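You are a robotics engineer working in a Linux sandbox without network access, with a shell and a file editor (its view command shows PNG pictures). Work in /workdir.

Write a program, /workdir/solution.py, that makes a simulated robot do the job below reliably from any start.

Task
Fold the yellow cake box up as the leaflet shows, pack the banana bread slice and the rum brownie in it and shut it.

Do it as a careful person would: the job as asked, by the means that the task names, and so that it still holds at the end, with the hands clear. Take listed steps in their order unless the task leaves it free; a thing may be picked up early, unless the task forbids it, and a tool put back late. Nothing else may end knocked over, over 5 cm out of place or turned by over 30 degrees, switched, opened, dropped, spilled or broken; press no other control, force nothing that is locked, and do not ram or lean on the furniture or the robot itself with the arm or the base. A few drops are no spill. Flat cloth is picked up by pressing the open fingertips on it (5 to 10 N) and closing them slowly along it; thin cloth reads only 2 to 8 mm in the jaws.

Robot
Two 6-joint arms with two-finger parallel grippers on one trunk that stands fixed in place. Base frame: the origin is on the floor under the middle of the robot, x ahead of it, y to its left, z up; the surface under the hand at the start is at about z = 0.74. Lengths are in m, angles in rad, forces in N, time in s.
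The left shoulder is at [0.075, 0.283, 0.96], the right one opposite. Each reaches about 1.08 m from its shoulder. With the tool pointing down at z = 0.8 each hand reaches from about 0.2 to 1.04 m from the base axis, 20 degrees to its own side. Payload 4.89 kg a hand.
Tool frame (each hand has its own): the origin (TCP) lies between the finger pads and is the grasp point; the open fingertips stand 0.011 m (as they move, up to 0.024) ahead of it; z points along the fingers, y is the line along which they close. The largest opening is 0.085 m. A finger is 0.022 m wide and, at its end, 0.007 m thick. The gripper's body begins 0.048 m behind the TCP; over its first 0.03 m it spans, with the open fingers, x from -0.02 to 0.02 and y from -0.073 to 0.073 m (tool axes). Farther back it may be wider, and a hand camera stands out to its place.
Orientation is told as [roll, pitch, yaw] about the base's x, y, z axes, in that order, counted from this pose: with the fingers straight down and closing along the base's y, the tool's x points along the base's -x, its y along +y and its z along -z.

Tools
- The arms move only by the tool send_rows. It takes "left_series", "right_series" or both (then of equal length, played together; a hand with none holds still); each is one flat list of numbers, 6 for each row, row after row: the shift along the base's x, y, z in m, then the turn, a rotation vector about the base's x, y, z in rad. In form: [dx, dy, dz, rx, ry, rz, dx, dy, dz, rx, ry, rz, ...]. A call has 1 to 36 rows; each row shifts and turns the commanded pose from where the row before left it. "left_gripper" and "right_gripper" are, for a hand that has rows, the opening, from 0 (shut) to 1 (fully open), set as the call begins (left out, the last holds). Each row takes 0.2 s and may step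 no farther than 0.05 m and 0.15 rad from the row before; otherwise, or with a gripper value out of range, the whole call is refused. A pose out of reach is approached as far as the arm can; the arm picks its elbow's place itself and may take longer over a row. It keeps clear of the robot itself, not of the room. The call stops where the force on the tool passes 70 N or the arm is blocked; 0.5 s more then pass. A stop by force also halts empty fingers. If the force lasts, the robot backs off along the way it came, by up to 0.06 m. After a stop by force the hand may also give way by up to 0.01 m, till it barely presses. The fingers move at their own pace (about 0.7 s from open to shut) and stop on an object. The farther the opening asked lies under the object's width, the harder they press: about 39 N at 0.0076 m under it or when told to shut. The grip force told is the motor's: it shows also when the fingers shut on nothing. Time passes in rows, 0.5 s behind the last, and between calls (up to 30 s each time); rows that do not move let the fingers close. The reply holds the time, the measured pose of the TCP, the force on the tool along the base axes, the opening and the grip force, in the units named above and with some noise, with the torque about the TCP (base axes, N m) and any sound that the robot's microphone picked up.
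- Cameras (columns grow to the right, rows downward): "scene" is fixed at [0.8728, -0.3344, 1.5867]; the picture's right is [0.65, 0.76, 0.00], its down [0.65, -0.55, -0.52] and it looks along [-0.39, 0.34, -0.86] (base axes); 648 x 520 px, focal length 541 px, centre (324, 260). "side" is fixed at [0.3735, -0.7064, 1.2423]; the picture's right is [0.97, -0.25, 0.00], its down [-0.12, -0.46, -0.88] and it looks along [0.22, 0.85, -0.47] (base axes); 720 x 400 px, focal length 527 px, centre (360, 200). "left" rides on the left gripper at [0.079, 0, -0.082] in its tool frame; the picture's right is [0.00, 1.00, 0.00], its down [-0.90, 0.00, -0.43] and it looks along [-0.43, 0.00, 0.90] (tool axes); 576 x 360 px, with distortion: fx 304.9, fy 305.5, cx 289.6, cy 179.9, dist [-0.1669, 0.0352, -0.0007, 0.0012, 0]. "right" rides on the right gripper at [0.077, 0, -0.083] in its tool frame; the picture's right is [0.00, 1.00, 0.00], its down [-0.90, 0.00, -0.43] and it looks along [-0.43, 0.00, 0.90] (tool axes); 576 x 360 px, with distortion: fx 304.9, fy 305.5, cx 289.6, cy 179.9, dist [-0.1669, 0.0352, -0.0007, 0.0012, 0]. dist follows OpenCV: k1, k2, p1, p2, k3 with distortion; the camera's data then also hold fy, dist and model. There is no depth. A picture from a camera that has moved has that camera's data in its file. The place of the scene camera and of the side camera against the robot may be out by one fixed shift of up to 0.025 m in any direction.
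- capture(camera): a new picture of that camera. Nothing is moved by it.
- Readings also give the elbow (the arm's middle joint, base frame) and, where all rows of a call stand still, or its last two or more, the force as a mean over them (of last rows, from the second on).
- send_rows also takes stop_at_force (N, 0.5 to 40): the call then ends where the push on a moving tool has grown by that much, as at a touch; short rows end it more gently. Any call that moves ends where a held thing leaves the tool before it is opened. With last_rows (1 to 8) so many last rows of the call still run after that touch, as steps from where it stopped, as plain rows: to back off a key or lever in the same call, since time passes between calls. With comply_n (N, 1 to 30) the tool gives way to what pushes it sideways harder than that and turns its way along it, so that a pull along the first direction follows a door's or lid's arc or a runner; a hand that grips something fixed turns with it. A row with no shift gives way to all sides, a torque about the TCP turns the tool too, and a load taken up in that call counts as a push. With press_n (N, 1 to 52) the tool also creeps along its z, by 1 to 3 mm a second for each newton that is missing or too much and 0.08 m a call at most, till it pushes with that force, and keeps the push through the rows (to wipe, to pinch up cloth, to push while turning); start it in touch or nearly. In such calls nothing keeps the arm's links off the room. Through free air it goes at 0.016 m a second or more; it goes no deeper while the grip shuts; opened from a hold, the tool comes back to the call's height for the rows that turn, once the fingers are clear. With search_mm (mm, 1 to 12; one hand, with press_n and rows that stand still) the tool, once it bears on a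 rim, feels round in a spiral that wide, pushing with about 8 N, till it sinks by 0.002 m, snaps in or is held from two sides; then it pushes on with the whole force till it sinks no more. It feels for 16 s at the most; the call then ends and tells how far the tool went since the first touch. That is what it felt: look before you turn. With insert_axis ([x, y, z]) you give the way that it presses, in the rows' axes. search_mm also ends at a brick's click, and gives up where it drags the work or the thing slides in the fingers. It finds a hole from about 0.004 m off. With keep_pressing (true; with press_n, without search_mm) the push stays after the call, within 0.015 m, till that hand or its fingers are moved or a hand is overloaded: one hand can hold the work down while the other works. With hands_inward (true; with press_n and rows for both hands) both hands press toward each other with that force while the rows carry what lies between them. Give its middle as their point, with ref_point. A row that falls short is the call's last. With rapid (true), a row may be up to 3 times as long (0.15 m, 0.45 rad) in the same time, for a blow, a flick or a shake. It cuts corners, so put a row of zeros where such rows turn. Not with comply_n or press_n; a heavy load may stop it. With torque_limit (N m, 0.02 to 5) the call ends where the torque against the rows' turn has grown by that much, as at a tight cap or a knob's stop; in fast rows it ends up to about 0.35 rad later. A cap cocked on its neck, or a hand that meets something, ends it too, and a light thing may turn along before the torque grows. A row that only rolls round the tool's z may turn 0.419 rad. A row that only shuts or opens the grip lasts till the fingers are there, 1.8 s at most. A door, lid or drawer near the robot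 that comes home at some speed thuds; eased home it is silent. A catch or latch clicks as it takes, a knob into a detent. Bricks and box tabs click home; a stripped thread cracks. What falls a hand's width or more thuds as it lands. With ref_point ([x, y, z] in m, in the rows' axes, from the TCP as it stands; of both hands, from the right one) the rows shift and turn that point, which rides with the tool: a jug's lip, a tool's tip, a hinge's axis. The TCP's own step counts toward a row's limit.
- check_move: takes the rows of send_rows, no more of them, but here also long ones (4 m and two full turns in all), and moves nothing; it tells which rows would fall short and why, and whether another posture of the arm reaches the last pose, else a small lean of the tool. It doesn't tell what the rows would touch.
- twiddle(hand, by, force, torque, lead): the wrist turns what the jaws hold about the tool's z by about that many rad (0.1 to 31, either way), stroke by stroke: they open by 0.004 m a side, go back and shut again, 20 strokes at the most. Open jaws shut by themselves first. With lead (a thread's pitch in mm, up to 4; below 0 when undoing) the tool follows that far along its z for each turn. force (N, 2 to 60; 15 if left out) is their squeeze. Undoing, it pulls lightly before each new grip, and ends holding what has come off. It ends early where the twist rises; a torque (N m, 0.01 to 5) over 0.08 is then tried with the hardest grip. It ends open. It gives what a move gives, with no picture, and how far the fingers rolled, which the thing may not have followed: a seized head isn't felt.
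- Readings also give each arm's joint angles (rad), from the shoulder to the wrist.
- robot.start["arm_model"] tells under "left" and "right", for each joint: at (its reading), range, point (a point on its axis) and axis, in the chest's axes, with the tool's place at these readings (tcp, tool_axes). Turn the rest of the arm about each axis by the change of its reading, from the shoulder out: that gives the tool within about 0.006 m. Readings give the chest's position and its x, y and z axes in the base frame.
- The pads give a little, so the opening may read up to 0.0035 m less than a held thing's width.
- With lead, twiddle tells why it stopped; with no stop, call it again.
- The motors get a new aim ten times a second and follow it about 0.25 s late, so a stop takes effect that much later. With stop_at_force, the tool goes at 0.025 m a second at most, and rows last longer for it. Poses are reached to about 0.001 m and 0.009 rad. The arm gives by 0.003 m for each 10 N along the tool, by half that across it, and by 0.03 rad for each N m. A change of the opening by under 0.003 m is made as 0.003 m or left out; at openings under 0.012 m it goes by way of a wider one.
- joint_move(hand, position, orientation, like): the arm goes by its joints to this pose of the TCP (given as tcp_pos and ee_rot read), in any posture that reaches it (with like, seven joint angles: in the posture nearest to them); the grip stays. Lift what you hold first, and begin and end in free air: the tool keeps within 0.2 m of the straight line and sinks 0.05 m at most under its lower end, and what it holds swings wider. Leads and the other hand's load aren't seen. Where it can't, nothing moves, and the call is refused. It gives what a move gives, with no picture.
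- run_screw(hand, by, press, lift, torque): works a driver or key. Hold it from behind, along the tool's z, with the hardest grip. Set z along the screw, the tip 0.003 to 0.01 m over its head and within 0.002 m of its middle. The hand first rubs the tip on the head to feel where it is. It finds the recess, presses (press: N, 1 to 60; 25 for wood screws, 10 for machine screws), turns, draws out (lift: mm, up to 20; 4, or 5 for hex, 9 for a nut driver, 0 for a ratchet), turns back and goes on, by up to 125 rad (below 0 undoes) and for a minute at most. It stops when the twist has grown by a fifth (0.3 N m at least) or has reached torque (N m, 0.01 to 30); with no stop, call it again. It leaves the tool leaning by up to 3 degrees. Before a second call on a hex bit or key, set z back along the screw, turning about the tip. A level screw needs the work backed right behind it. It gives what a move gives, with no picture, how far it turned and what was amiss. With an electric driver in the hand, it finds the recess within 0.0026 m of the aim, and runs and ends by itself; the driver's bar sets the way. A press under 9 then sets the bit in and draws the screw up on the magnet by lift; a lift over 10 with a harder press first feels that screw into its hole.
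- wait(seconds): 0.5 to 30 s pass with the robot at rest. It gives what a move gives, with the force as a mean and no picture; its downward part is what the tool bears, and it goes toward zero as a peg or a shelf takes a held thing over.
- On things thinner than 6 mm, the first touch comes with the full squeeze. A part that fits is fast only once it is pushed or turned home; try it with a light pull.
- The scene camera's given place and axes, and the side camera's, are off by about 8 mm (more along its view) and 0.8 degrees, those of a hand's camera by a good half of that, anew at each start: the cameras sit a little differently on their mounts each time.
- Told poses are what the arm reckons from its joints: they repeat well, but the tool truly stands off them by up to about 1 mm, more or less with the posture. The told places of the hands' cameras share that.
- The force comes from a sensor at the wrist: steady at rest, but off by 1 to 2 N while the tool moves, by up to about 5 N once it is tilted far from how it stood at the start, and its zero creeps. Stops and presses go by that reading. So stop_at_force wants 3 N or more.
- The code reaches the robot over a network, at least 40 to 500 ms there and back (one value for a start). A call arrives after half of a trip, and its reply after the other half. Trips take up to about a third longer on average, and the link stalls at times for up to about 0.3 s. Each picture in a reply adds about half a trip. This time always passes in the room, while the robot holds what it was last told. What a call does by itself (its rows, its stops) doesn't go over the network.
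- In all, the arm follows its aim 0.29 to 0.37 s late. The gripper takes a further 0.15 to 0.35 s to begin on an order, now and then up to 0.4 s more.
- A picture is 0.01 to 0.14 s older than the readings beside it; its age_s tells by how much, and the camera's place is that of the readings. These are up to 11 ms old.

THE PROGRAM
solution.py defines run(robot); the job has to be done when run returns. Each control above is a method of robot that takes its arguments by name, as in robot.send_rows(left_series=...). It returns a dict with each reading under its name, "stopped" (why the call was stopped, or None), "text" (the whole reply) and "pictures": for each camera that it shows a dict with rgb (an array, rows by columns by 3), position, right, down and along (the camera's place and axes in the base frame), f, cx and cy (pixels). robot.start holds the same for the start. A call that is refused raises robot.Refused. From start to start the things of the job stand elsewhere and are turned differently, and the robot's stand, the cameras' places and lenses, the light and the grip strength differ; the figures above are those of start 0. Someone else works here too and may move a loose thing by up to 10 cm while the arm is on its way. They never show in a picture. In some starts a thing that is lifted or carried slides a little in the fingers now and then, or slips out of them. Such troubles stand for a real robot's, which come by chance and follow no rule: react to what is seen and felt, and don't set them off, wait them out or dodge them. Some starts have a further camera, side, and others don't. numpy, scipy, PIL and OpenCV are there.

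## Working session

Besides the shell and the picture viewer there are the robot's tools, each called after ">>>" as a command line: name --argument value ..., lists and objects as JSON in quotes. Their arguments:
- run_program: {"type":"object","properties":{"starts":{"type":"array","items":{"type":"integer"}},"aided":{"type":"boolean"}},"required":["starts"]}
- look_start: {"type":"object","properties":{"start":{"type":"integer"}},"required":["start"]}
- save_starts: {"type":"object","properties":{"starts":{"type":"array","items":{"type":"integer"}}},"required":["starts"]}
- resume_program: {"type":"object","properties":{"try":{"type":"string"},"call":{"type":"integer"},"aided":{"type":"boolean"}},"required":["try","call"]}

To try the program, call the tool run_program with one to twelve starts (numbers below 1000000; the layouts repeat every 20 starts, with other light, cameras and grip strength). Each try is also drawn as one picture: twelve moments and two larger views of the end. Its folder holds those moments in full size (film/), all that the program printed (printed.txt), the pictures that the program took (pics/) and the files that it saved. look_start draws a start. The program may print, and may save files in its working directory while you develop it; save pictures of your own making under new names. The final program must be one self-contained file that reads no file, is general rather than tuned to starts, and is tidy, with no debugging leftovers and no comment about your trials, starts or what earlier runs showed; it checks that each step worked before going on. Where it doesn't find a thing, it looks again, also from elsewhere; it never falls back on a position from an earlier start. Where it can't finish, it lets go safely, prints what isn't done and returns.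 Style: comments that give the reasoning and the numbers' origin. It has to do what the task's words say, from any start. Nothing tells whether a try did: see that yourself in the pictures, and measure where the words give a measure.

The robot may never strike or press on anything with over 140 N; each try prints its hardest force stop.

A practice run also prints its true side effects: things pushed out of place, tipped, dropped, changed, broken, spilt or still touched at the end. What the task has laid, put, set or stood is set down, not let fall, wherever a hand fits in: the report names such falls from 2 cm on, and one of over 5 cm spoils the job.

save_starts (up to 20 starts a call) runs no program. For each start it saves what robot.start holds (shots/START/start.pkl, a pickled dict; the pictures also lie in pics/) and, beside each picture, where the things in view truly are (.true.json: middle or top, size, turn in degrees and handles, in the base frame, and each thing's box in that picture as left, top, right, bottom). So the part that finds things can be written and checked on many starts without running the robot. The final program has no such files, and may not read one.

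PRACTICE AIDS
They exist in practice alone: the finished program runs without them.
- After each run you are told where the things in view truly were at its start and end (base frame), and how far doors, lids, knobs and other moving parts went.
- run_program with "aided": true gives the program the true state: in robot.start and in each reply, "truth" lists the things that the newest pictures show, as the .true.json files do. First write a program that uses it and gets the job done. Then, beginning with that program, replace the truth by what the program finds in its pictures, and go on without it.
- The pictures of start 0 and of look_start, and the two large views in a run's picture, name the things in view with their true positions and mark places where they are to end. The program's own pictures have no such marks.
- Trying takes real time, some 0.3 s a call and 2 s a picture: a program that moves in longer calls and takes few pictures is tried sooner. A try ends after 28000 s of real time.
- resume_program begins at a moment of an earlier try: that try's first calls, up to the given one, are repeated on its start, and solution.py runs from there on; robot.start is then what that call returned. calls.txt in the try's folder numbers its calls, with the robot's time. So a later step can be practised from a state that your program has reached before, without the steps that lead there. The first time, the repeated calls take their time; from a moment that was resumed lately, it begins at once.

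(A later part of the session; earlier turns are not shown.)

View /workdir/v/scenes0.png

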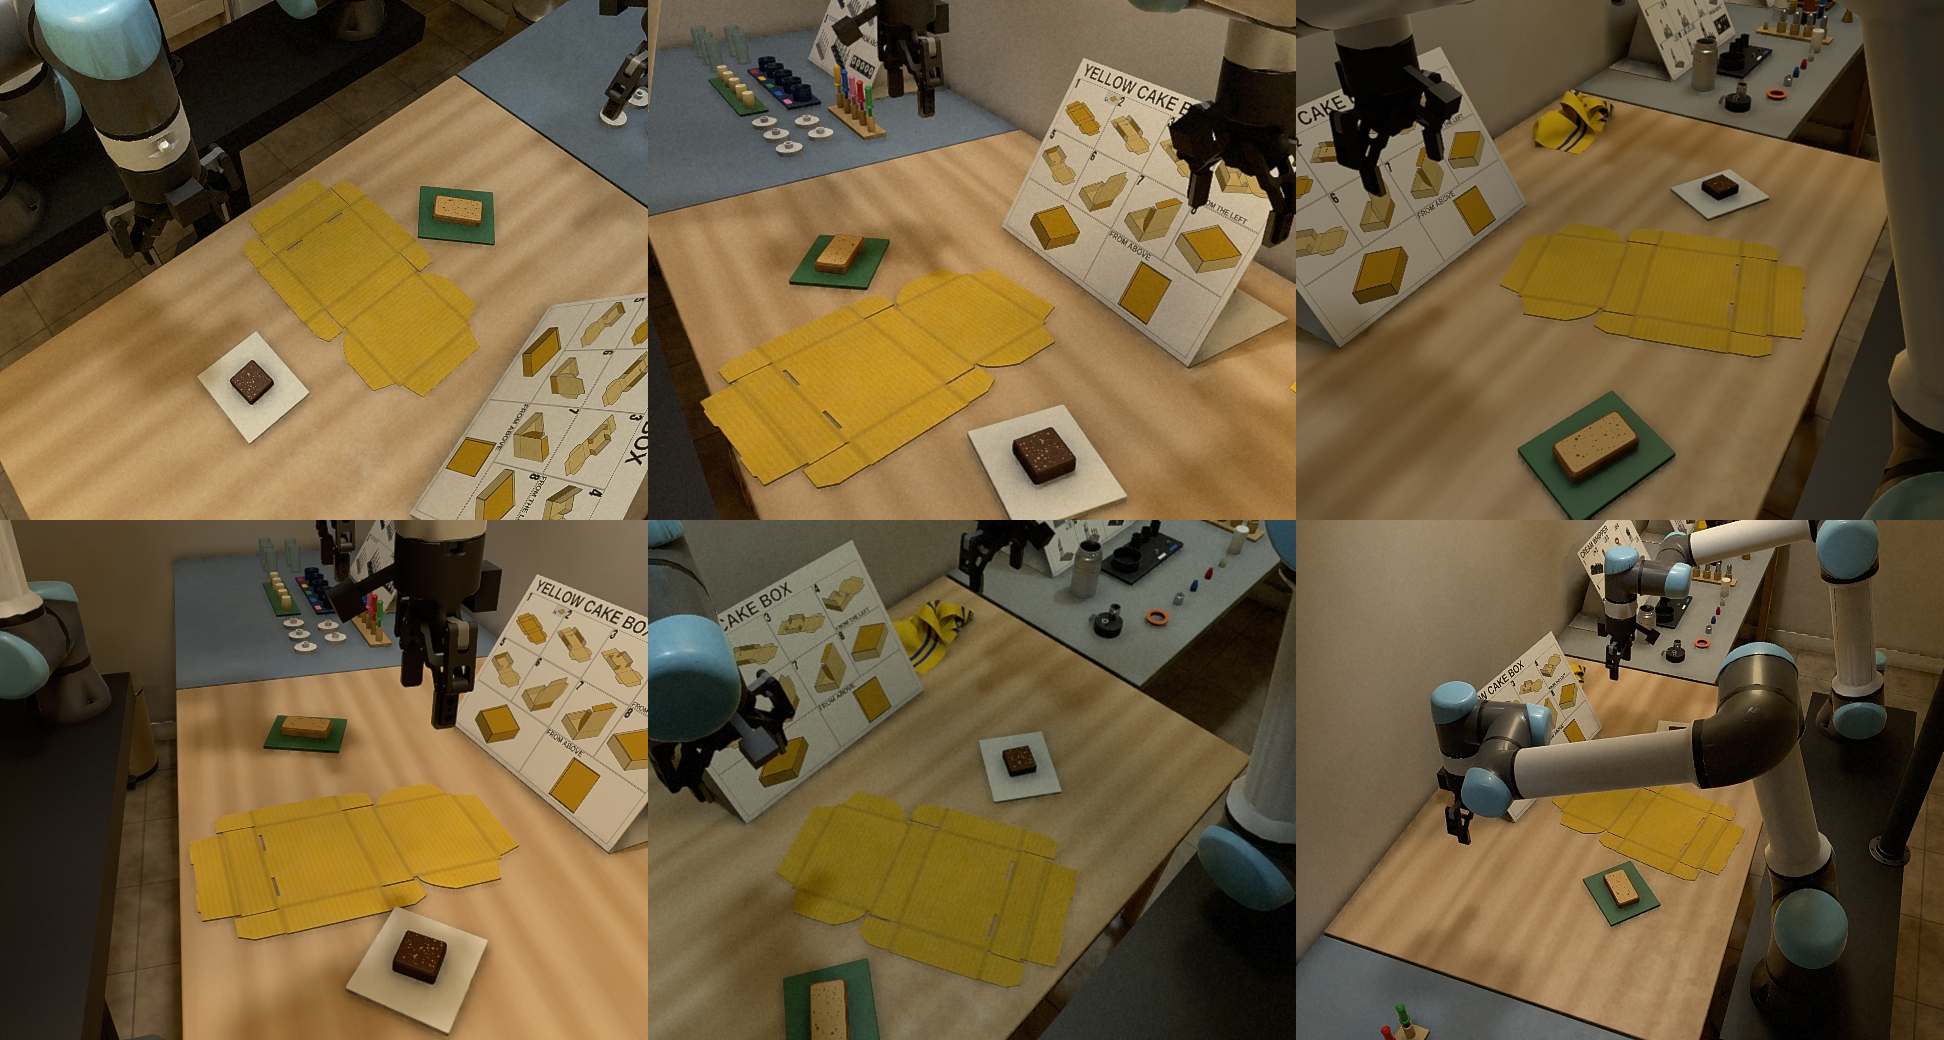

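View /workdir/v/leaf0.png

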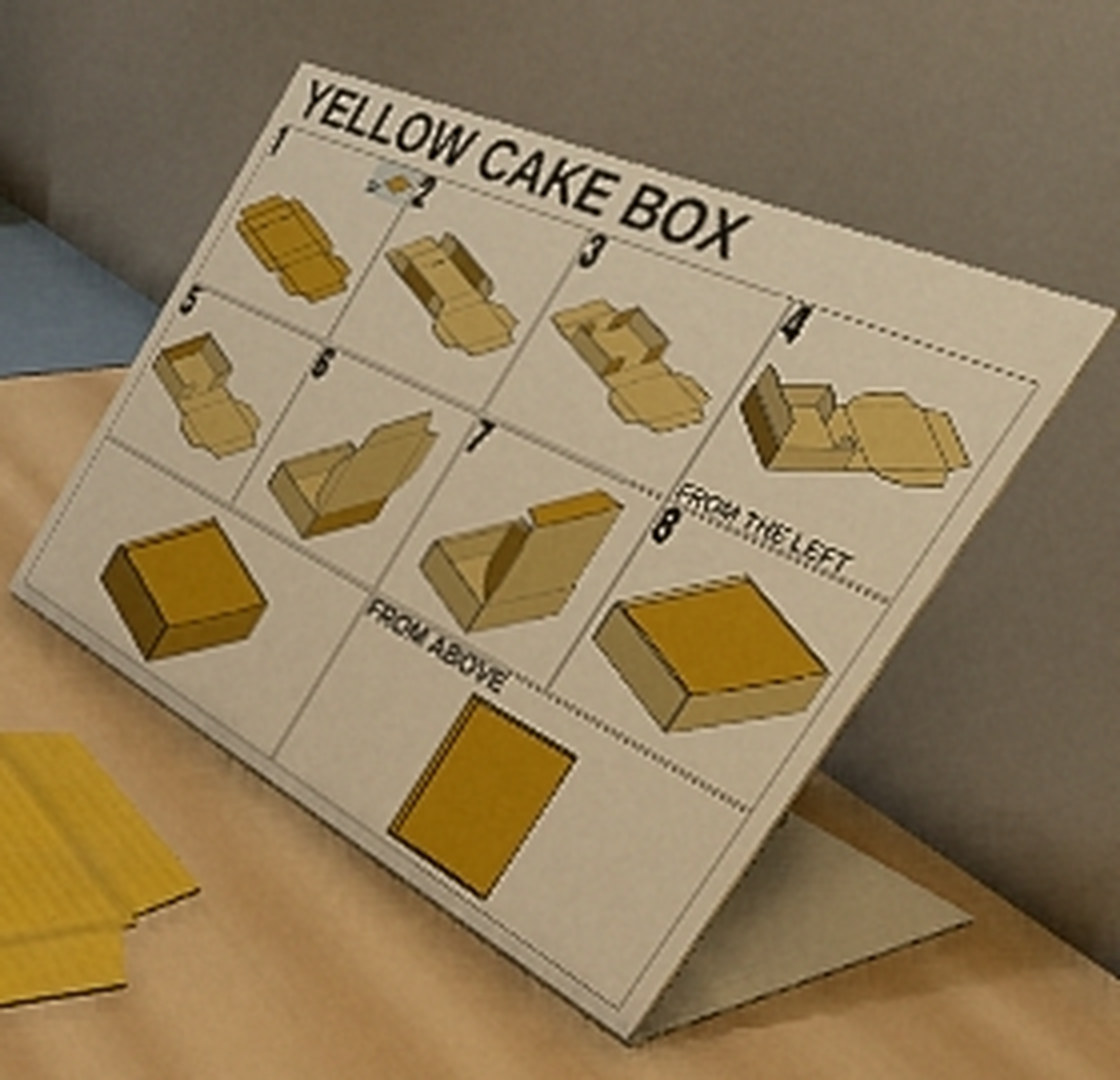

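```bash
cd /workdir; cat > tab.py <<'E'
import json,pickle,numpy as np
for i in range(20):
    T={}
    for c in ['scene','right','left','side']:
        for t in json.load(open(f'shots/{i}/pics/000_{c}.true.json'))['things']: T[t['name']]=t
    s=pickle.load(open(f'shots/{i}/start.pkl','rb'))
    def f(n):
        t=T.get(n)
        return '--' if t is None else f"{t['centre']} {t['size']} {t['yaw']}"
    print(i,'box',f('yellow cake box'),'| bb',f('banana bread slice'),'| rb',f('rum brownie'))
    print('    L',s['left_tcp_pos'],s['left_ee_rot'],'R',s['right_tcp_pos'],s['right_ee_rot'],'chest',s['chest position'],np.round(s['chest axes'][0],3), [n for n in T if 'yellow' not in n and n not in('banana bread slice','rum brownie')])
    if i==0: allT={}
    for n in T: allT[n]=T[n]
print(list(allT))
E
python3 tab.py
```

```text
0 box [0.49, 0.001, 0.741] [0.173, 0.143, 0.003] -91.0 | bb [0.57, 0.23, 0.757] [0.09, 0.05, 0.018] 39.0 | rb [0.587, -0.26, 0.758] [0.052, 0.05, 0.02] -175.0
    L [0.7002, 0.3563, 1.0512] [0.0, 0.0, 0.0] R [0.5056, -0.2419, 1.0693] [0.0, 0.0, 0.0] chest [0.0, 0.0001, 0.9599] [1. 0. 0.] ['white cake board', 'green cake board', 'green pop stick']
1 box [0.363, -0.058, 0.741] [0.173, 0.143, 0.003] -79.0 | bb [0.443, 0.198, 0.757] [0.09, 0.05, 0.018] -133.0 | rb [0.474, -0.294, 0.758] [0.052, 0.05, 0.02] 84.0
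    L [0.5451, 0.1303, 1.0054] [0.0, 0.0, 0.002] R [0.6756, -0.311, 0.995] [0.0, 0.0, 0.0] chest [-0.0001, -0.0002, 0.9603] [1. 0. 0.] ['green cake board', 'white cake board', 'bar towel', 'box leaflet']
2 box [0.42, -0.032, 0.741] [0.173, 0.143, 0.003] -73.0 | bb [0.386, 0.297, 0.757] [0.09, 0.05, 0.018] -115.0 | rb [0.485, -0.294, 0.758] [0.052, 0.05, 0.02] 64.0
    L [0.6754, 0.2333, 1.0045] [0.0, 0.0, 0.002] R [0.6763, -0.2995, 1.077] [-0.002, 0.0, 0.0] chest [-0.0001, 0.0001, 0.96] [1. 0. 0.] ['box leaflet', 'bar towel', 'white cake board', 'green cake board']
3 box [0.436, -0.039, 0.741] [0.173, 0.143, 0.003] -86.0 | bb [0.49, 0.304, 0.757] [0.09, 0.05, 0.018] -25.0 | rb [0.518, -0.256, 0.758] [0.052, 0.05, 0.02] -127.0
    L [0.5241, 0.1985, 1.0788] [-0.002, 0.0, 0.0] R [0.5301, -0.182, 1.0506] [0.001, 0.0, 0.002] chest [-0.0, -0.0002, 0.96] [1. 0. 0.] ['white cake board', 'green cake board']
4 box [0.399, -0.069, 0.741] [0.173, 0.143, 0.003] -64.0 | bb [0.388, 0.195, 0.757] [0.09, 0.05, 0.018] -36.0 | rb [0.489, -0.308, 0.758] [0.052, 0.05, 0.02] 148.0
    L [0.5494, 0.1113, 1.0768] [0.0, 0.0, 0.0] R [0.6431, -0.4051, 1.017] [0.0, 0.002, 0.0] chest [-0.0001, 0.0, 0.9601] [1. 0. 0.] ['white cake board', 'bar towel', 'green cake board', 'box leaflet']
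5 box [0.41, 0.037, 0.741] [0.173, 0.143, 0.003] -99.0 | bb [0.447, 0.265, 0.757] [0.09, 0.05, 0.018] -47.0 | rb [0.48, -0.285, 0.758] [0.052, 0.05, 0.02] -76.0
    L [0.6888, 0.4016, 1.0121] [0.0, 0.0, 0.0] R [0.6217, -0.2183, 0.989] [0.0, 0.002, 0.0] chest [0.0001, 0.0001, 0.96] [1. 0. 0.] ['white cake board', 'box leaflet', 'green pop stick', 'bar towel', 'green cake board', 'red pop stick']
6 box [0.455, -0.012, 0.741] [0.173, 0.143, 0.003] -60.0 | bb [0.548, 0.301, 0.757] [0.09, 0.05, 0.018] 134.0 | rb [0.548, -0.329, 0.758] [0.052, 0.05, 0.02] -129.0
    L [0.5652, 0.2654, 1.0533] [0.0, 0.0, 0.0] R [0.5896, -0.2755, 1.0649] [0.0, 0.0, 0.0] chest [-0.0001, 0.0001, 0.9603] [1. 0. 0.] ['green cake board', 'white cake board']
7 box [0.56, -0.007, 0.741] [0.173, 0.143, 0.003] -87.0 | bb [0.641, 0.279, 0.757] [0.09, 0.05, 0.018] -108.0 | rb [0.61, -0.298, 0.758] [0.052, 0.05, 0.02] 121.0
    L [0.531, 0.1776, 1.0906] [0.0, 0.0, -0.001] R [0.6238, -0.2615, 1.0236] [0.0, 0.0, 0.0] chest [0.0, -0.0001, 0.9601] [1. 0. 0.] ['white cake board', 'green cake board']
8 box [0.412, 0.011, 0.741] [0.173, 0.143, 0.003] -96.0 | bb [0.355, 0.377, 0.757] [0.09, 0.05, 0.018] 21.0 | rb [0.411, -0.217, 0.758] [0.052, 0.05, 0.02] -28.0
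    L [0.5032, 0.2461, 1.0831] [0.0, 0.002, 0.0] R [0.5453, -0.1297, 1.0655] [0.0, 0.0, 0.0] chest [-0.0001, 0.0, 0.96] [1. 0. 0.] ['white cake board', 'green cake board']
9 box [0.436, -0.03, 0.741] [0.173, 0.143, 0.003] -72.0 | bb [0.461, 0.229, 0.757] [0.09, 0.05, 0.018] 172.0 | rb [0.401, -0.313, 0.758] [0.052, 0.05, 0.02] 78.0
    L [0.5252, 0.195, 1.0328] [0.0, 0.0, 0.0] R [0.5239, -0.2817, 1.0185] [0.0, 0.0, 0.0] chest [0.0, 0.0, 0.96] [1. 0. 0.] ['green cake board', 'white cake board']
10 box [0.425, -0.071, 0.741] [0.173, 0.143, 0.003] -112.0 | bb [0.423, 0.202, 0.757] [0.09, 0.05, 0.018] 154.0 | rb [0.43, -0.374, 0.758] [0.052, 0.05, 0.02] -155.0
    L [0.5473, 0.1204, 1.0535] [0.0, 0.0, 0.0] R [0.4631, -0.3711, 1.0831] [0.0, 0.0, 0.0] chest [0.0002, 0.0001, 0.9599] [1. 0. 0.] ['white cake board', 'green cake board']
11 box [0.448, -0.008, 0.741] [0.173, 0.143, 0.003] -72.0 | bb [0.543, 0.313, 0.757] [0.09, 0.05, 0.018] 154.0 | rb [0.502, -0.269, 0.758] [0.052, 0.05, 0.02] -86.0
    L [0.5327, 0.1746, 1.0669] [0.0, 0.0, 0.0] R [0.5262, -0.1933, 1.088] [0.0, 0.0, 0.0] chest [-0.0002, 0.0001, 0.96] [1. 0. 0.] ['green cake board', 'white cake board']
12 box [0.463, 0.042, 0.741] [0.173, 0.143, 0.003] -104.0 | bb [0.43, 0.373, 0.757] [0.09, 0.05, 0.018] 121.0 | rb [0.441, -0.196, 0.758] [0.052, 0.05, 0.02] 73.0
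    L [0.6159, 0.385, 1.0213] [0.0, 0.0, 0.0] R [0.6071, -0.1711, 1.0229] [0.0, 0.0, 0.002] chest [0.0, 0.0001, 0.96] [1. 0. 0.] ['white cake board', 'green cake board', 'box leaflet']
13 box [0.496, -0.035, 0.741] [0.173, 0.143, 0.003] -58.0 | bb [0.504, 0.252, 0.757] [0.09, 0.05, 0.018] 34.0 | rb [0.509, -0.275, 0.758] [0.052, 0.05, 0.02] -83.0
    L [0.5626, 0.2219, 1.0477] [0.0, 0.0, 0.002] R [0.6814, -0.3528, 1.0494] [-0.004, 0.0, 0.002] chest [0.0, -0.0, 0.9598] [1. 0. 0.] ['green cake board', 'white cake board', 'bar towel', 'box leaflet']
14 box [0.466, 0.015, 0.741] [0.173, 0.143, 0.003] -87.0 | bb [0.5, 0.301, 0.757] [0.09, 0.05, 0.018] -47.0 | rb [0.429, -0.2, 0.758] [0.052, 0.05, 0.02] 169.0
    L [0.5779, 0.3637, 0.988] [-0.002, 0.0, 0.003] R [0.5877, -0.1532, 1.0042] [0.0, -0.002, 0.002] chest [-0.0003, -0.0001, 0.9602] [1. 0. 0.] ['green cake board', 'white cake board']
15 box [0.468, -0.077, 0.741] [0.173, 0.143, 0.003] -85.0 | bb [0.511, 0.2, 0.757] [0.09, 0.05, 0.018] 173.0 | rb [0.472, -0.294, 0.758] [0.052, 0.05, 0.02] -67.0
    L [0.6005, 0.1285, 1.0508] [0.0, 0.0, 0.0] R [0.5703, -0.4184, 1.0818] [0.0, 0.0, 0.0] chest [-0.0001, 0.0, 0.9601] [1. 0. 0.] ['green cake board', 'white cake board', 'box leaflet']
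16 box [0.43, 0.012, 0.741] [0.173, 0.143, 0.003] -85.0 | bb [0.487, 0.24, 0.757] [0.09, 0.05, 0.018] -15.0 | rb [0.452, -0.209, 0.758] [0.052, 0.05, 0.02] -7.0
    L [0.6802, 0.3283, 1.0661] [0.0, 0.0, 0.0] R [0.5258, -0.1939, 1.0812] [0.0, 0.0, 0.0] chest [0.0001, 0.0, 0.9601] [1. 0. 0.] ['white cake board', 'green cake board', 'box leaflet']
17 box [0.566, -0.009, 0.741] [0.173, 0.143, 0.003] -55.0 | bb [0.579, 0.281, 0.757] [0.09, 0.05, 0.018] 126.0 | rb [0.537, -0.263, 0.758] [0.052, 0.05, 0.02] 148.0
    L [0.6252, 0.3262, 1.0643] [0.0, 0.0, 0.0] R [0.616, -0.255, 1.0103] [0.0, 0.002, 0.0] chest [0.0001, 0.0, 0.9601] [1. 0. 0.] ['white cake board', 'green cake board']
18 box [0.624, -0.026, 0.741] [0.173, 0.143, 0.003] -58.0 | bb [0.702, 0.317, 0.757] [0.09, 0.05, 0.018] 66.0 | rb [0.579, -0.311, 0.758] [0.052, 0.05, 0.02] -58.0
    L [0.5955, 0.2883, 1.0568] [0.0, 0.0, 0.0] R [0.707, -0.2774, 1.0048] [0.0, 0.0, 0.0] chest [0.0, -0.0, 0.9602] [1. 0. 0.] ['white cake board', 'green cake board']
19 box [0.413, -0.134, 0.741] [0.173, 0.143, 0.003] -107.0 | bb [0.401, 0.175, 0.757] [0.09, 0.05, 0.018] 178.0 | rb [0.413, -0.377, 0.758] [0.052, 0.05, 0.02] -12.0
    L [0.5603, 0.0099, 1.0709] [0.0, -0.002, 0.0] R [0.5756, -0.4516, 1.0848] [0.0, 0.0, 0.0] chest [0.0, 0.0002, 0.9599] [1. 0. 0.] ['box leaflet', 'white cake board', 'green cake board']
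['yellow cake box', 'banana bread slice', 'yellow cake box inside', 'rum brownie', 'white cake board', 'yellow cake box right side', 'green cake board', 'yellow cake box right back ear', 'yellow cake box right front ear', 'yellow cake box right lid wing', 'green pop stick', 'yellow cake box left lid wing', 'yellow cake box left back ear', 'yellow cake box back wall', 'yellow cake box front wall', 'yellow cake box wall top', 'yellow cake box lid', 'yellow cake box lid flap', 'bar towel', 'box leaflet', 'yellow cake box left side', 'red pop stick', 'yellow cake box left front ear', 'yellow cake box inner wall']
```

```bash
cd /workdir; cat > tab2.py <<'E'
import json,pickle,numpy as np
from collections import defaultdict
acc=defaultdict(list)
for i in range(20):
    T={}
    for c in ['scene','right','left','side']:
        for t in json.load(open(f'shots/{i}/pics/000_{c}.true.json'))['things']: T[t['name']]=t
    b=T['yellow cake box']; c=np.array(b['centre']); a=np.radians(b['yaw']+90)
    for n,t in T.items():
        if 'axis' in t and 'back wall' in n: a=np.arctan2(t['axis'][0],-t['axis'][1])
    R=np.array([[np.cos(a),-np.sin(a),0],[np.sin(a),np.cos(a),0],[0,0,1]])
    for n,t in T.items():
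        if 'pivot' in t:
            acc[n].append(np.r_[R.T@(np.array(t['centre'])-c),R.T@(np.array(t['pivot'])-c),R.T@np.array(t['axis']),t['shut_open'],R.T@(np.array(t.get('handles',[c])[0])-c)])
        if 'inside' in n: acc[n].append(R.T@(np.array(t['top'])-c))
    if 'box leaflet' in T: t=T['box leaflet']; print(i,t['centre'],t['size'],t['yaw'],t['tilt'],t['foot_top_z'],'rel',np.round(np.array(t['centre'])-c,3))
    print(i, [ (n,T[n]['centre'],T[n]['yaw']) for n in T if 'board' in n])
np.set_printoptions(precision=4,suppress=True,linewidth=200)
for n,v in acc.items(): print(f'{n[16:]:18s}',len(v),np.mean(v,0), np.std(v,0).max().round(4))
E
python3 tab2.py
```

```text
0 [('white cake board', [0.587, -0.26, 0.744], -179.0), ('green cake board', [0.57, 0.23, 0.744], 43.0)]
1 [0.813, -0.05, 0.873] [0.42, 0.193, 0.265] -89.0 0 [0.74, 1.005] rel [0.45  0.008 0.132]
1 [('green cake board', [0.443, 0.198, 0.744], -129.0), ('white cake board', [0.474, -0.294, 0.744], 80.0)]
2 [0.872, 0.12, 0.873] [0.42, 0.193, 0.265] -91.0 0 [0.74, 1.005] rel [0.452 0.152 0.132]
2 [('white cake board', [0.485, -0.294, 0.744], 60.0), ('green cake board', [0.386, 0.297, 0.744], -111.0)]
3 [('white cake board', [0.518, -0.256, 0.744], -131.0), ('green cake board', [0.49, 0.304, 0.744], -21.0)]
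4 [0.84, -0.109, 0.873] [0.42, 0.193, 0.265] -88.0 0 [0.74, 1.005] rel [ 0.441 -0.04   0.132]
4 [('white cake board', [0.489, -0.308, 0.744], 144.0), ('green cake board', [0.388, 0.195, 0.744], -32.0)]
5 [0.818, -0.071, 0.873] [0.42, 0.193, 0.265] -99.0 0 [0.74, 1.005] rel [ 0.408 -0.108  0.132]
5 [('white cake board', [0.48, -0.285, 0.744], -80.0), ('green cake board', [0.447, 0.265, 0.744], -43.0)]
6 [('green cake board', [0.548, 0.301, 0.744], 138.0), ('white cake board', [0.548, -0.329, 0.744], -133.0)]
7 [('white cake board', [0.61, -0.298, 0.744], 117.0), ('green cake board', [0.641, 0.279, 0.744], -104.0)]
8 [('white cake board', [0.411, -0.217, 0.744], -32.0), ('green cake board', [0.355, 0.377, 0.744], 25.0)]
9 [('green cake board', [0.461, 0.229, 0.744], 176.0), ('white cake board', [0.401, -0.313, 0.744], 74.0)]
10 [('white cake board', [0.43, -0.374, 0.744], -159.0), ('green cake board', [0.423, 0.202, 0.744], 158.0)]
11 [('green cake board', [0.543, 0.313, 0.744], 158.0), ('white cake board', [0.502, -0.269, 0.744], -90.0)]
12 [0.879, 0.033, 0.873] [0.42, 0.193, 0.265] -87.0 0 [0.74, 1.005] rel [ 0.416 -0.009  0.132]
12 [('white cake board', [0.441, -0.196, 0.744], 69.0), ('green cake board', [0.43, 0.373, 0.744], 125.0)]
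13 [0.857, -0.088, 0.873] [0.42, 0.193, 0.265] -102.0 0 [0.74, 1.005] rel [ 0.361 -0.053  0.132]
13 [('green cake board', [0.504, 0.252, 0.744], 38.0), ('white cake board', [0.509, -0.275, 0.744], -87.0)]
14 [('green cake board', [0.5, 0.301, 0.744], -43.0), ('white cake board', [0.429, -0.2, 0.744], 165.0)]
15 [0.866, -0.041, 0.873] [0.42, 0.193, 0.265] -74.0 0 [0.74, 1.005] rel [0.398 0.036 0.132]
15 [('green cake board', [0.511, 0.2, 0.744], 177.0), ('white cake board', [0.472, -0.294, 0.744], -71.0)]
16 [0.815, 0.04, 0.873] [0.42, 0.193, 0.265] -81.0 0 [0.74, 1.005] rel [0.385 0.028 0.132]
16 [('white cake board', [0.452, -0.209, 0.744], -11.0), ('green cake board', [0.487, 0.24, 0.744], -11.0)]
17 [('white cake board', [0.537, -0.263, 0.744], 144.0), ('green cake board', [0.579, 0.281, 0.744], 130.0)]
18 [('white cake board', [0.579, -0.311, 0.744], -62.0), ('green cake board', [0.702, 0.317, 0.744], 70.0)]
19 [0.819, -0.03, 0.873] [0.42, 0.193, 0.265] -81.0 0 [0.74, 1.005] rel [0.406 0.104 0.132]
19 [('white cake board', [0.413, -0.377, 0.744], -16.0), ('green cake board', [0.401, 0.175, 0.744], -178.0)]
inside             20 [0.0017 0.0001 0.002 ] 0.0005
right side         16 [ 0.0001 -0.1092  0.      0.0001 -0.0864  0.     -1.0014  0.0001  0.     90.      0.      0.      0.      0.    ] 0.0025
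right back ear     19 [ 0.0937 -0.1087  0.      0.0682 -0.1096  0.     -0.0001 -1.0017  0.     90.      0.      0.1127 -0.1046  0.    ] 0.0025
right front ear    11 [-0.0968 -0.1088  0.     -0.0683 -0.1096  0.      0.0001  1.0011  0.     90.      0.     -0.119  -0.1046  0.    ] 0.0021
right lid wing     17 [ 0.1861 -0.0987  0.      0.1834 -0.0818  0.     -1.0014  0.0001  0.     90.      0.      0.1964 -0.1109  0.    ] 0.0025
left lid wing      18 [ 0.1861  0.0991  0.      0.1834  0.0821  0.      1.0014 -0.0001  0.     90.      0.      0.1962  0.1112  0.    ] 0.0028
left back ear      19 [ 0.0937  0.109   0.      0.0681  0.1099  0.     -0.0001 -1.0014  0.     90.      0.      0.1127  0.1     0.    ] 0.0027
back wall          19 [ 0.0944  0.0001  0.      0.0717  0.0002  0.     -0.     -1.0014  0.     90.      0.      0.      0.      0.    ] 0.0028
front wall         7 [-0.0943  0.0002  0.     -0.0714  0.0002  0.      0.0001  1.0026  0.     90.      0.      0.      0.      0.    ] 0.0017
wall top           3 [-0.1204  0.0003  0.     -0.1167  0.0003  0.      0.0003  1.002   0.     90.      0.      0.      0.      0.    ] 0.0018
lid                17 [ 0.1834  0.0001  0.      0.1166  0.0002  0.     -0.     -1.0013  0.     90.      0.      0.      0.      0.    ] 0.0028
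lid flap           14 [ 0.2677  0.0001  0.      0.2496  0.0001  0.     -0.     -1.0011  0.     90.      0.      0.2786  0.0002  0.    ] 0.003
left side          16 [-0.      0.1091  0.     -0.0001  0.0866  0.      1.0011 -0.0001  0.     90.      0.      0.      0.      0.    ] 0.0028
left front ear     5 [-0.0969  0.1093  0.     -0.0681  0.1097  0.      0.      1.0024  0.     90.      0.     -0.1188  0.0998  0.    ] 0.0035
inner wall         2 [-0.1454  0.      0.     -0.1233 -0.0003  0.      0.0005  1.003   0.     90.      0.     -0.1594 -0.0003  0.    ] 0.0013
```

```bash
cd /workdir; python3 -c "
from PIL import Image
ims=[Image.open(f'shots/{i}/pics/000_scene.png') for i in range(20)]
W=Image.new('RGB',(486*4,390*4))
for j,im in enumerate(ims[6:20]):
    W.paste(im.resize((486,390),Image.LANCZOS),((j%4)*486,(j//4)*390))
W.save(f'v/scenesB.png')
"
```

```text
(no output)
```

View /workdir/v/scenesB.png

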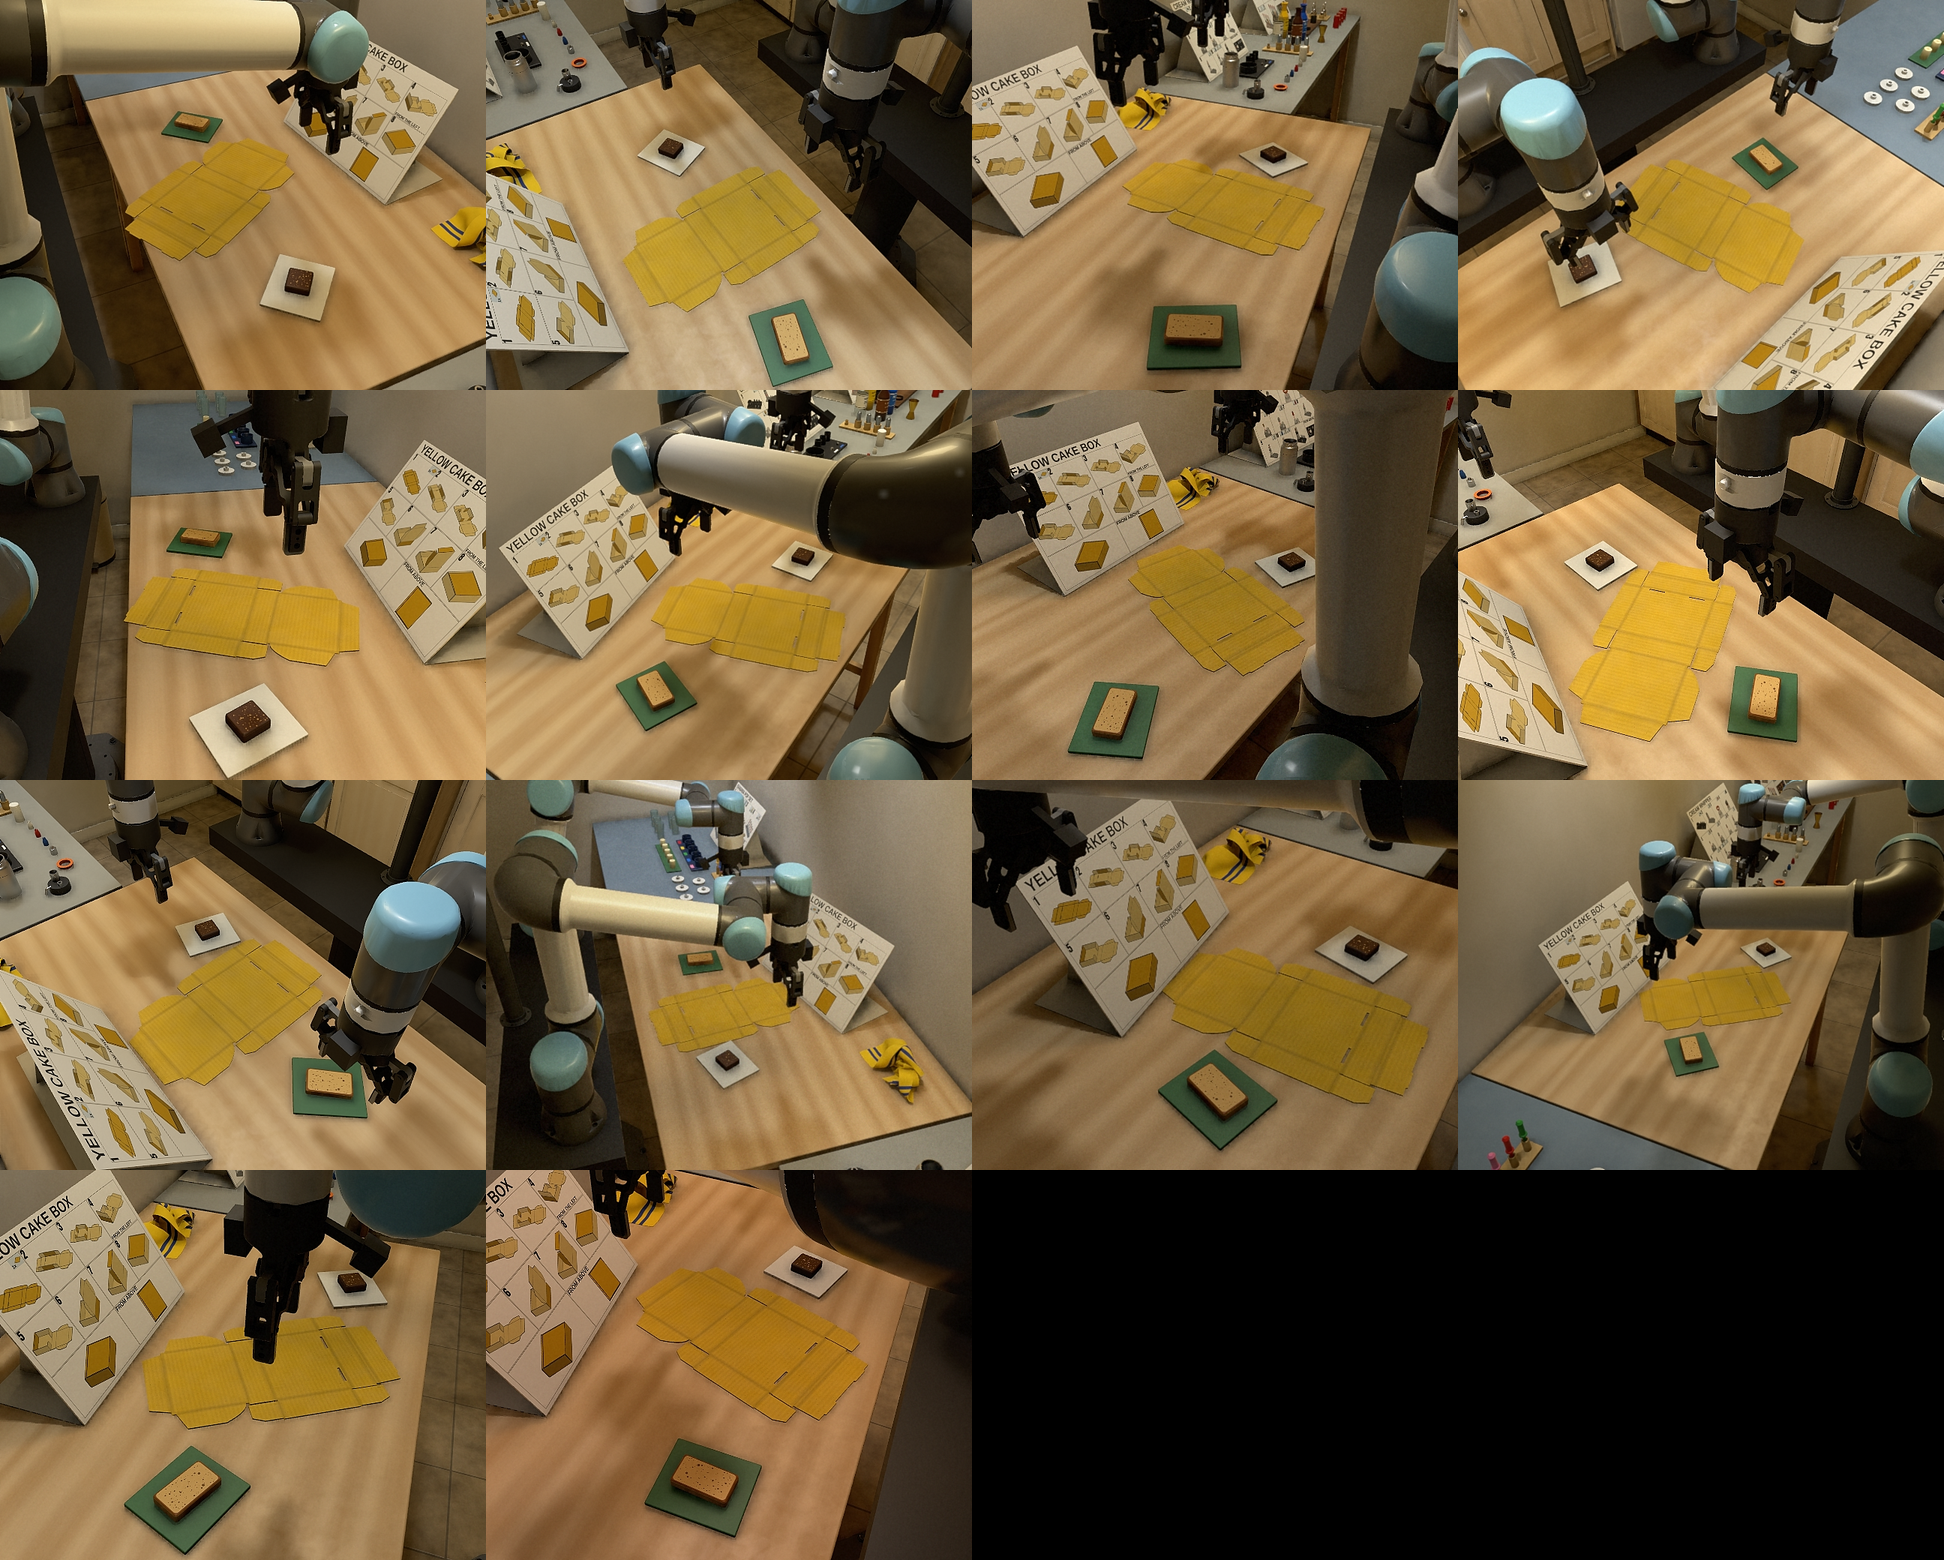

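```bash
cd /workdir; mkdir -p dev; cat > dev/lib0.py <<'E'
import numpy as np, cv2, pickle, json
from scipy.spatial.transform import Rotation as Rot
np.set_printoptions(precision=4, suppress=True, linewidth=180)
R0 = np.diag([-1.0, 1.0, -1.0])
def rpy(r,p,y): return Rot.from_euler('xyz',[r,p,y]).as_matrix() @ R0
def rv(v): return Rot.from_rotvec(v).as_matrix()
def Rz(a): return rv([0,0,a])
def Ry(a): return rv([0,a,0])
def Rx(a): return rv([a,0,0])
H=('left','right')
class Bot:
    def __init__(s, robot):
        s.r=robot; s.last=robot.start; s.n=0
        s.cmd={h:s.pose(h) for h in H}
    def pose(s,h):
        return np.array(s.last[h+'_tcp_pos'],float), rpy(*s.last[h+'_ee_rot'])
    def force(s,h): return np.array(s.last[h+'_ft_force'],float)
    def resync(s,hs=H):
        for h in hs: s.cmd[h]=s.pose(h)
    def play(s, paths, grip=None, tag='', **kw):
        """paths: hand -> list of (p,R), one per row"""
        n=max(len(v) for v in paths.values())
        for i in range(0,n,36):
            a={}; new={}
            for h,v in paths.items():
                v=list(v)+[v[-1]]*(n-len(v))
                p,R=s.cmd[h]; rows=[]
                for q,Q in v[i:i+36]:
                    rows+=list(q-p)+list(Rot.from_matrix(Q@R.T).as_rotvec()); p,R=q,Q
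                a[h+'_series']=[float(x) for x in rows]; new[h]=(p,R)
                if grip and h in grip and i==0: a[h+'_gripper']=float(grip[h])
            s.last=s.r.send_rows(**a,**kw); s.n+=1
            s.cmd.update(new)
            s.show(tag,list(paths))
            if s.last['stopped']:
                s.resync(list(paths)); return False
        return True
    def show(s,tag,hs):
        L=s.last
        for h in hs:
            p,R=s.pose(h)
            print(f"[{s.n} t={L['clock']:.1f}] {tag} {h[0]} p={p} err={(p-s.cmd[h][0])*1000} rerr={np.linalg.norm(Rot.from_matrix(R@s.cmd[h][1].T).as_rotvec()):.3f} F={s.force(h)} op={L[h+'_opening']} gf={L[h+'_grip_force']} stop={L['stopped']}")
        for ln in L['text'].split('\n'):
            if 'sound' in ln.lower() or 'hear' in ln.lower(): print('   ',ln)
    def line(s,a,b,step=0.04,turn=0.13,n=None):
        w=Rot.from_matrix(b[1]@a[1].T).as_rotvec()
        if n is None: n=max(1,int(np.ceil(max(np.linalg.norm(b[0]-a[0])/step,np.linalg.norm(w)/turn)-1e-9)))
        return [(a[0]+(b[0]-a[0])*k/n, rv(w*k/n)@a[1]) for k in range(1,n+1)]
    def go(s,step=0.04,turn=0.13,grip=None,tag='',hold=0,kw={},**t):
        """each hand gets a list of waypoints (p,R); the legs are played in step"""
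        t={h:(v if isinstance(v,list) else [v]) for h,v in t.items()}
        t={h:[(np.array(p,float),R) for p,R in v] for h,v in t.items()}
        m=max(len(v) for v in t.values()); paths={h:[] for h in t}; cur=dict(s.cmd)
        for k in range(m):
            tg={h:v[min(k,len(v)-1)] for h,v in t.items()}
            n=max(len(s.line(cur[h],tg[h],step,turn)) for h in t)
            for h in t: paths[h]+=s.line(cur[h],tg[h],n=n); cur[h]=tg[h]
        for h in t: paths[h]+=[paths[h][-1]]*hold
        return s.play(paths,grip,tag,**kw)
    def snap(s,cam,name=None):
        r=s.r.capture(camera=cam); s.n+=1
        p=r['pictures'][cam]
        if name:
            cv2.imwrite(name+'.png',p['rgb'][:,:,::-1]); pickle.dump(p,open(name+'.pkl','wb'))
        if 'truth' in r: s.truth=r['truth']
        return p
E
cat > dev/e1.py <<'E'
def run(robot):
    b=Bot(robot)
    print(type(robot.start.get('truth')), str(robot.start.get('truth'))[:600])
    b.go(left=([0.45,0.35,1.05],rpy(0,0,0)),right=([0.5,-0.3,1.05],rpy(0,0,0)),tag='park')
    print(b.last['text']); print(b.last.keys(), b.last['pictures'].keys())
    R=rpy(0,-0.517,0); cam=np.array([0.077,0,-0.083])
    nrm=np.array([-0.82,0,0.57]); up=np.array([0.57,0,0.82]); c=np.array([0.813,-0.05,0.873])
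    k=0
    for d,u,y in [(0.27,0.0,0),(0.16,0.07,0.1),(0.16,0.07,-0.1),(0.16,-0.01,-0.1),(0.16,-0.01,0.1)]:
        p=c+nrm*d+up*u+[0,y,0]-R@cam
        b.go(right=(p,R),tag='leaf'); b.snap('right',f'leaf{k}'); k+=1
    c=np.array([0.363,-0.058,0.741]); a=np.radians(11); B=Rz(a)
    R=B@rpy(0,0.445,0)
    k=0
    for x,y,h in [(0.05,0,0.40),(-0.09,0,0.2),(0.05,0,0.2),(0.2,0,0.2)]:
        p=c+B@[x,y,h]-R@cam
        b.go(right=(p,R),tag='blank'); b.snap('right',f'blank{k}'); k+=1
    # each hand looks at the other
    RL=rpy(0,0,0)
    RR=rpy(0,0,np.pi/2); RR=Rx(np.radians(64.5))@RR
    b.go(right=([0.45,-0.2,1.0],rpy(0,0,0)))
    camp=np.array([0.45,-0.1,1.03])
    b.go(right=(camp-RR@cam,RR),left=([0.45,0.15,1.0],RL)); b.snap('right','hand0')
    b.go(left=([0.45,0.15,1.0],Rz(-np.pi/2)@RL)); b.snap('right','hand1')
    b.go(left=([0.45,0.10,1.0],Rz(-np.pi/2)@RL)); b.snap('right','hand2')
    b.go(left=([0.45,0.10,1.0],Rz(-np.pi/2)@RL),grip={'left':0.5},hold=4); b.snap('right','hand3')
    b.go(left=([0.45,0.10,1.0],Rz(-np.pi/2)@RL),grip={'left':0},hold=4); b.snap('right','hand4')
    b.go(left=([0.45,0.10,1.0],RL)); b.snap('right','hand5')
    b.snap('scene','sc'); b.snap('side','sd')
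    print(str(b.truth)[:1500])
E
cat dev/lib0.py dev/e1.py > solution.py
```

```text
(no output)
```

>>> run_program --starts '[1]' --aided true

```text
start 1: the program ran to its end; ended at 57 s after 34 calls; force stops 0; side effects: none; picture: runs/002_start1/film.png
truly, at the start (base frame, m): yellow cake box middle [0.363, -0.058, 0.741], turned -79.0 degrees; banana bread slice middle [0.443, 0.198, 0.757], turned -133.0 degrees; yellow cake box inside top [0.364, -0.058, 0.743], turned -79.0 degrees; rum brownie middle [0.474, -0.294, 0.758], turned 84.0 degrees; yellow cake box left lid wing middle [0.528, 0.073, 0.741], turned to 0.0 degrees (shut 90.0, open 0.0); green cake board middle [0.443, 0.198, 0.744], turned -129.0 degrees; yellow cake box left back ear middle [0.435, 0.066, 0.741], turned to 0.0 degrees (shut 90.0, open 0.0); yellow cake box lid middle [0.543, -0.024, 0.741], turned to -0.0 degrees (shut 90.0, open 0.0); yellow cake box lid flap middle [0.626, -0.009, 0.741], turned to 0.0 degrees (shut 90.0, open 0.0); white cake board middle [0.474, -0.294, 0.744], turned 80.0 degrees; yellow cake box back wall middle [0.455, -0.041, 0.741], turned to -0.0 degrees (shut 90.0, open 0.0); bar towel middle [0.872, -0.448, 0.765], its own corners [[0.812, -0.456, 0.742], [0.845, -0.56, 0.749], [0.918, -0.466, 0.754], [0.798, -0.349, 0.741]], 18% lying open; yellow cake box right lid wing middle [0.564, -0.121, 0.741], turned to 0.0 degrees (shut 90.0, open 0.0); box leaflet middle [0.813, -0.05, 0.873], turned -89.0 degrees; yellow cake box left side middle [0.343, 0.049, 0.741], turned to 0.0 degrees (shut 90.0, open 0.0); yellow cake box right back ear middle [0.475, -0.148, 0.741], turned to 0.0 degrees (shut 90.0, open 0.0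)
truly, at the end (base frame, m): yellow cake box middle [0.363, -0.058, 0.741], turned -79.0 degrees; banana bread slice middle [0.443, 0.198, 0.757], turned -133.0 degrees; yellow cake box inside top [0.364, -0.058, 0.743], turned -79.0 degrees; rum brownie middle [0.474, -0.294, 0.758], turned 84.0 degrees; yellow cake box left back ear middle [0.435, 0.066, 0.741], turned to 0.0 degrees (shut 90.0, open 0.0); yellow cake box left lid wing middle [0.528, 0.073, 0.741], turned to 0.0 degrees (shut 90.0, open 0.0); green cake board middle [0.443, 0.198, 0.744], turned -129.0 degrees; yellow cake box left side middle [0.343, 0.049, 0.741], turned to 0.0 degrees (shut 90.0, open 0.0); yellow cake box back wall middle [0.455, -0.041, 0.741], turned to -0.0 degrees (shut 90.0, open 0.0); yellow cake box lid middle [0.543, -0.024, 0.741], turned to -0.0 degrees (shut 90.0, open 0.0); yellow cake box lid flap middle [0.626, -0.009, 0.741], turned to 0.0 degrees (shut 90.0, open 0.0); yellow cake box left front ear middle [0.248, 0.032, 0.741], turned to -0.0 degrees (shut 90.0, open 0.0); yellow cake box right back ear middle [0.475, -0.148, 0.741], turned to 0.0 degrees (shut 90.0, open 0.0); yellow cake box right lid wing middle [0.564, -0.121, 0.741], turned to 0.0 degrees (shut 90.0, open 0.0); yellow cake box front wall middle [0.27, -0.075, 0.741], turned to -0.0 degrees (shut 90.0, open 0.0); yellow cake box right side middle [0.382, -0.165, 0.741], turned to 0.0 degrees (shut 90.0, open 0.0)
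truly, parts that move: yellow cake box left lid wing turns from 90 (shut) to 0 (open) degrees: 0 at the start, 0 to 0 on the way, 0 at the end; yellow cake box left back ear turns from 90 (shut) to 0 (open) degrees: 0 at the start, 0 to 0 on the way, 0 at the end; yellow cake box lid turns from 90 (shut) to 0 (open) degrees: -0 at the start, -0 to -0 on the way, -0 at the end; yellow cake box lid flap turns from 90 (shut) to 0 (open) degrees: 0 at the start, 0 to 0 on the way, 0 at the end; yellow cake box back wall turns from 90 (shut) to 0 (open) degrees: -0 at the start, -0 to -0 on the way, -0 at the end; yellow cake box right lid wing turns from 90 (shut) to 0 (open) degrees: 0 at the start, 0 to 0 on the way, 0 at the end; yellow cake box left side turns from 90 (shut) to 0 (open) degrees: 0 at the start, 0 to 0 on the way, 0 at the end; yellow cake box right back ear turns from 90 (shut) to 0 (open) degrees: 0 at the start, 0 to 0 on the way, 0 at the end
  -0.9381] rerr=0.004 F=[ 0.3  0.1 -0.9] op=0.0851 gf=0.1 stop=None
[20 t=32.0]  r p=[ 0.4495 -0.1994  0.9989] err=[-0.5  0.6 -1.1] rerr=0.004 F=[-0.4  0.4  0.5] op=0.0851 gf=0.1 stop=None
[21 t=36.2]  r p=[0.4509 0.0091 1.0638] err=[0.9    1.0361 0.0334] rerr=0.003 F=[-0.6 -1.7 -3.9] op=0.0851 gf=0.0 stop=None
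[21 t=36.2]  l p=[0.4497 0.1501 1.0004] err=[-0.3  0.1  0.4] rerr=0.003 F=[-0.1  0.3 -0.1] op=0.0851 gf=0.2 stop=None
[23 t=40.6]  l p=[0.4497 0.1502 1.0006] err=[-0.3  0.2  0.6] rerr=0.004 F=[ 0.2  0.  -0.3] op=0.0851 gf=0.0 stop=None
[25 t=42.9]  l p=[0.45   0.0999 1.0007] err=[ 0.  -0.1  0.7] rerr=0.003 F=[0.2 0.1 0.2] op=0.0851 gf=0.2 stop=None
[27 t=46.4]  l p=[0.45   0.1002 1.0007] err=[0.  0.2 0.7] rerr=0.004 F=[0.  0.3 0. ] op=0.0428 gf=0.2 stop=None
[29 t=49.9]  l p=[0.45   0.1001 1.0007] err=[0.  0.1 0.7] rerr=0.004 F=[0.2 0.3 0.1] op=0.0 gf=21.5 stop=None
[31 t=54.4]  l p=[0.45   0.1    1.0009] err=[0.  0.  0.9] rerr=0.002 F=[-0.1  0.4  0. ] op=0.0 gf=21.2 stop=None
[{'name': 'yellow cake box', 'centre': [0.363, -0.058, 0.741], 'size': [0.173, 0.143, 0.003], 'yaw': -79.0, 'tilt': 0, 'foot_top_z': [0.74, 0.743]}, {'name': 'banana bread slice', 'centre': [0.443, 0.198, 0.757], 'size': [0.09, 0.05, 0.018], 'yaw': -133.0, 'tilt': 0, 'foot_top_z': [0.748, 0.766]}, {'name': 'yellow cake box inside', 'top': [0.364, -0.058, 0.743], 'size': [0.146, 0.106], 'yaw': -79.0}, {'name': 'rum brownie', 'centre': [0.474, -0.294, 0.758], 'size': [0.052, 0.05, 0.02], 'yaw': 84.0, 'tilt': 0, 'foot_top_z': [0.748, 0.768]}, {'name': 'yellow cake box left back ear', 'centre': [0.435, 0.066, 0.741], 'handles': [[0.455, 0.061, 0.741]], 'moves': 'turns', 'axis': [0.18, -0.98, 0.0], 'pivot': [0.41, 0.062, 0.741], 'now': 0.0, 'shut_open': [90.0, 0.0]}, {'name': 'yellow cake box left lid wing', 'centre': [0.528, 0.073, 0.741], 'handles': [[0.535, 0.087, 0.741]], 'moves': 'turns', 'axis': [0.98, 0.18, 0.0], 'pivot': [0.528, 0.056, 0.741], 'now': 0.0, 'shut_open': [90.0, 0.0]}, {'name': 'green cake board', 'centre': [0.443, 0.198, 0.744], 'size': [0.14, 0.12, 0.008], 'yaw': -129.0, 'tilt': 0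, 'foot_top_z': [0.74, 0.748]}, {'name': 'yellow cake box left side', 'centre': [0.343, 0.049, 0.741], 'moves': 'turns', 'axis': [0.98, 0.18, 0.0], 'pivot': [0.347, 0.027, 0.741], 'now': 0.0, 'shut_open': [90.0, 0.0]}, {'name': 'yellow cake box back wall', 'centre': [0.455, -0.041, 0.741], 'moves': 'turns', 'axis': [0.18, -0.98, 0.0], 'pivot': [0.433, -0.045, 0.741], 'now': -0.0, 's
```

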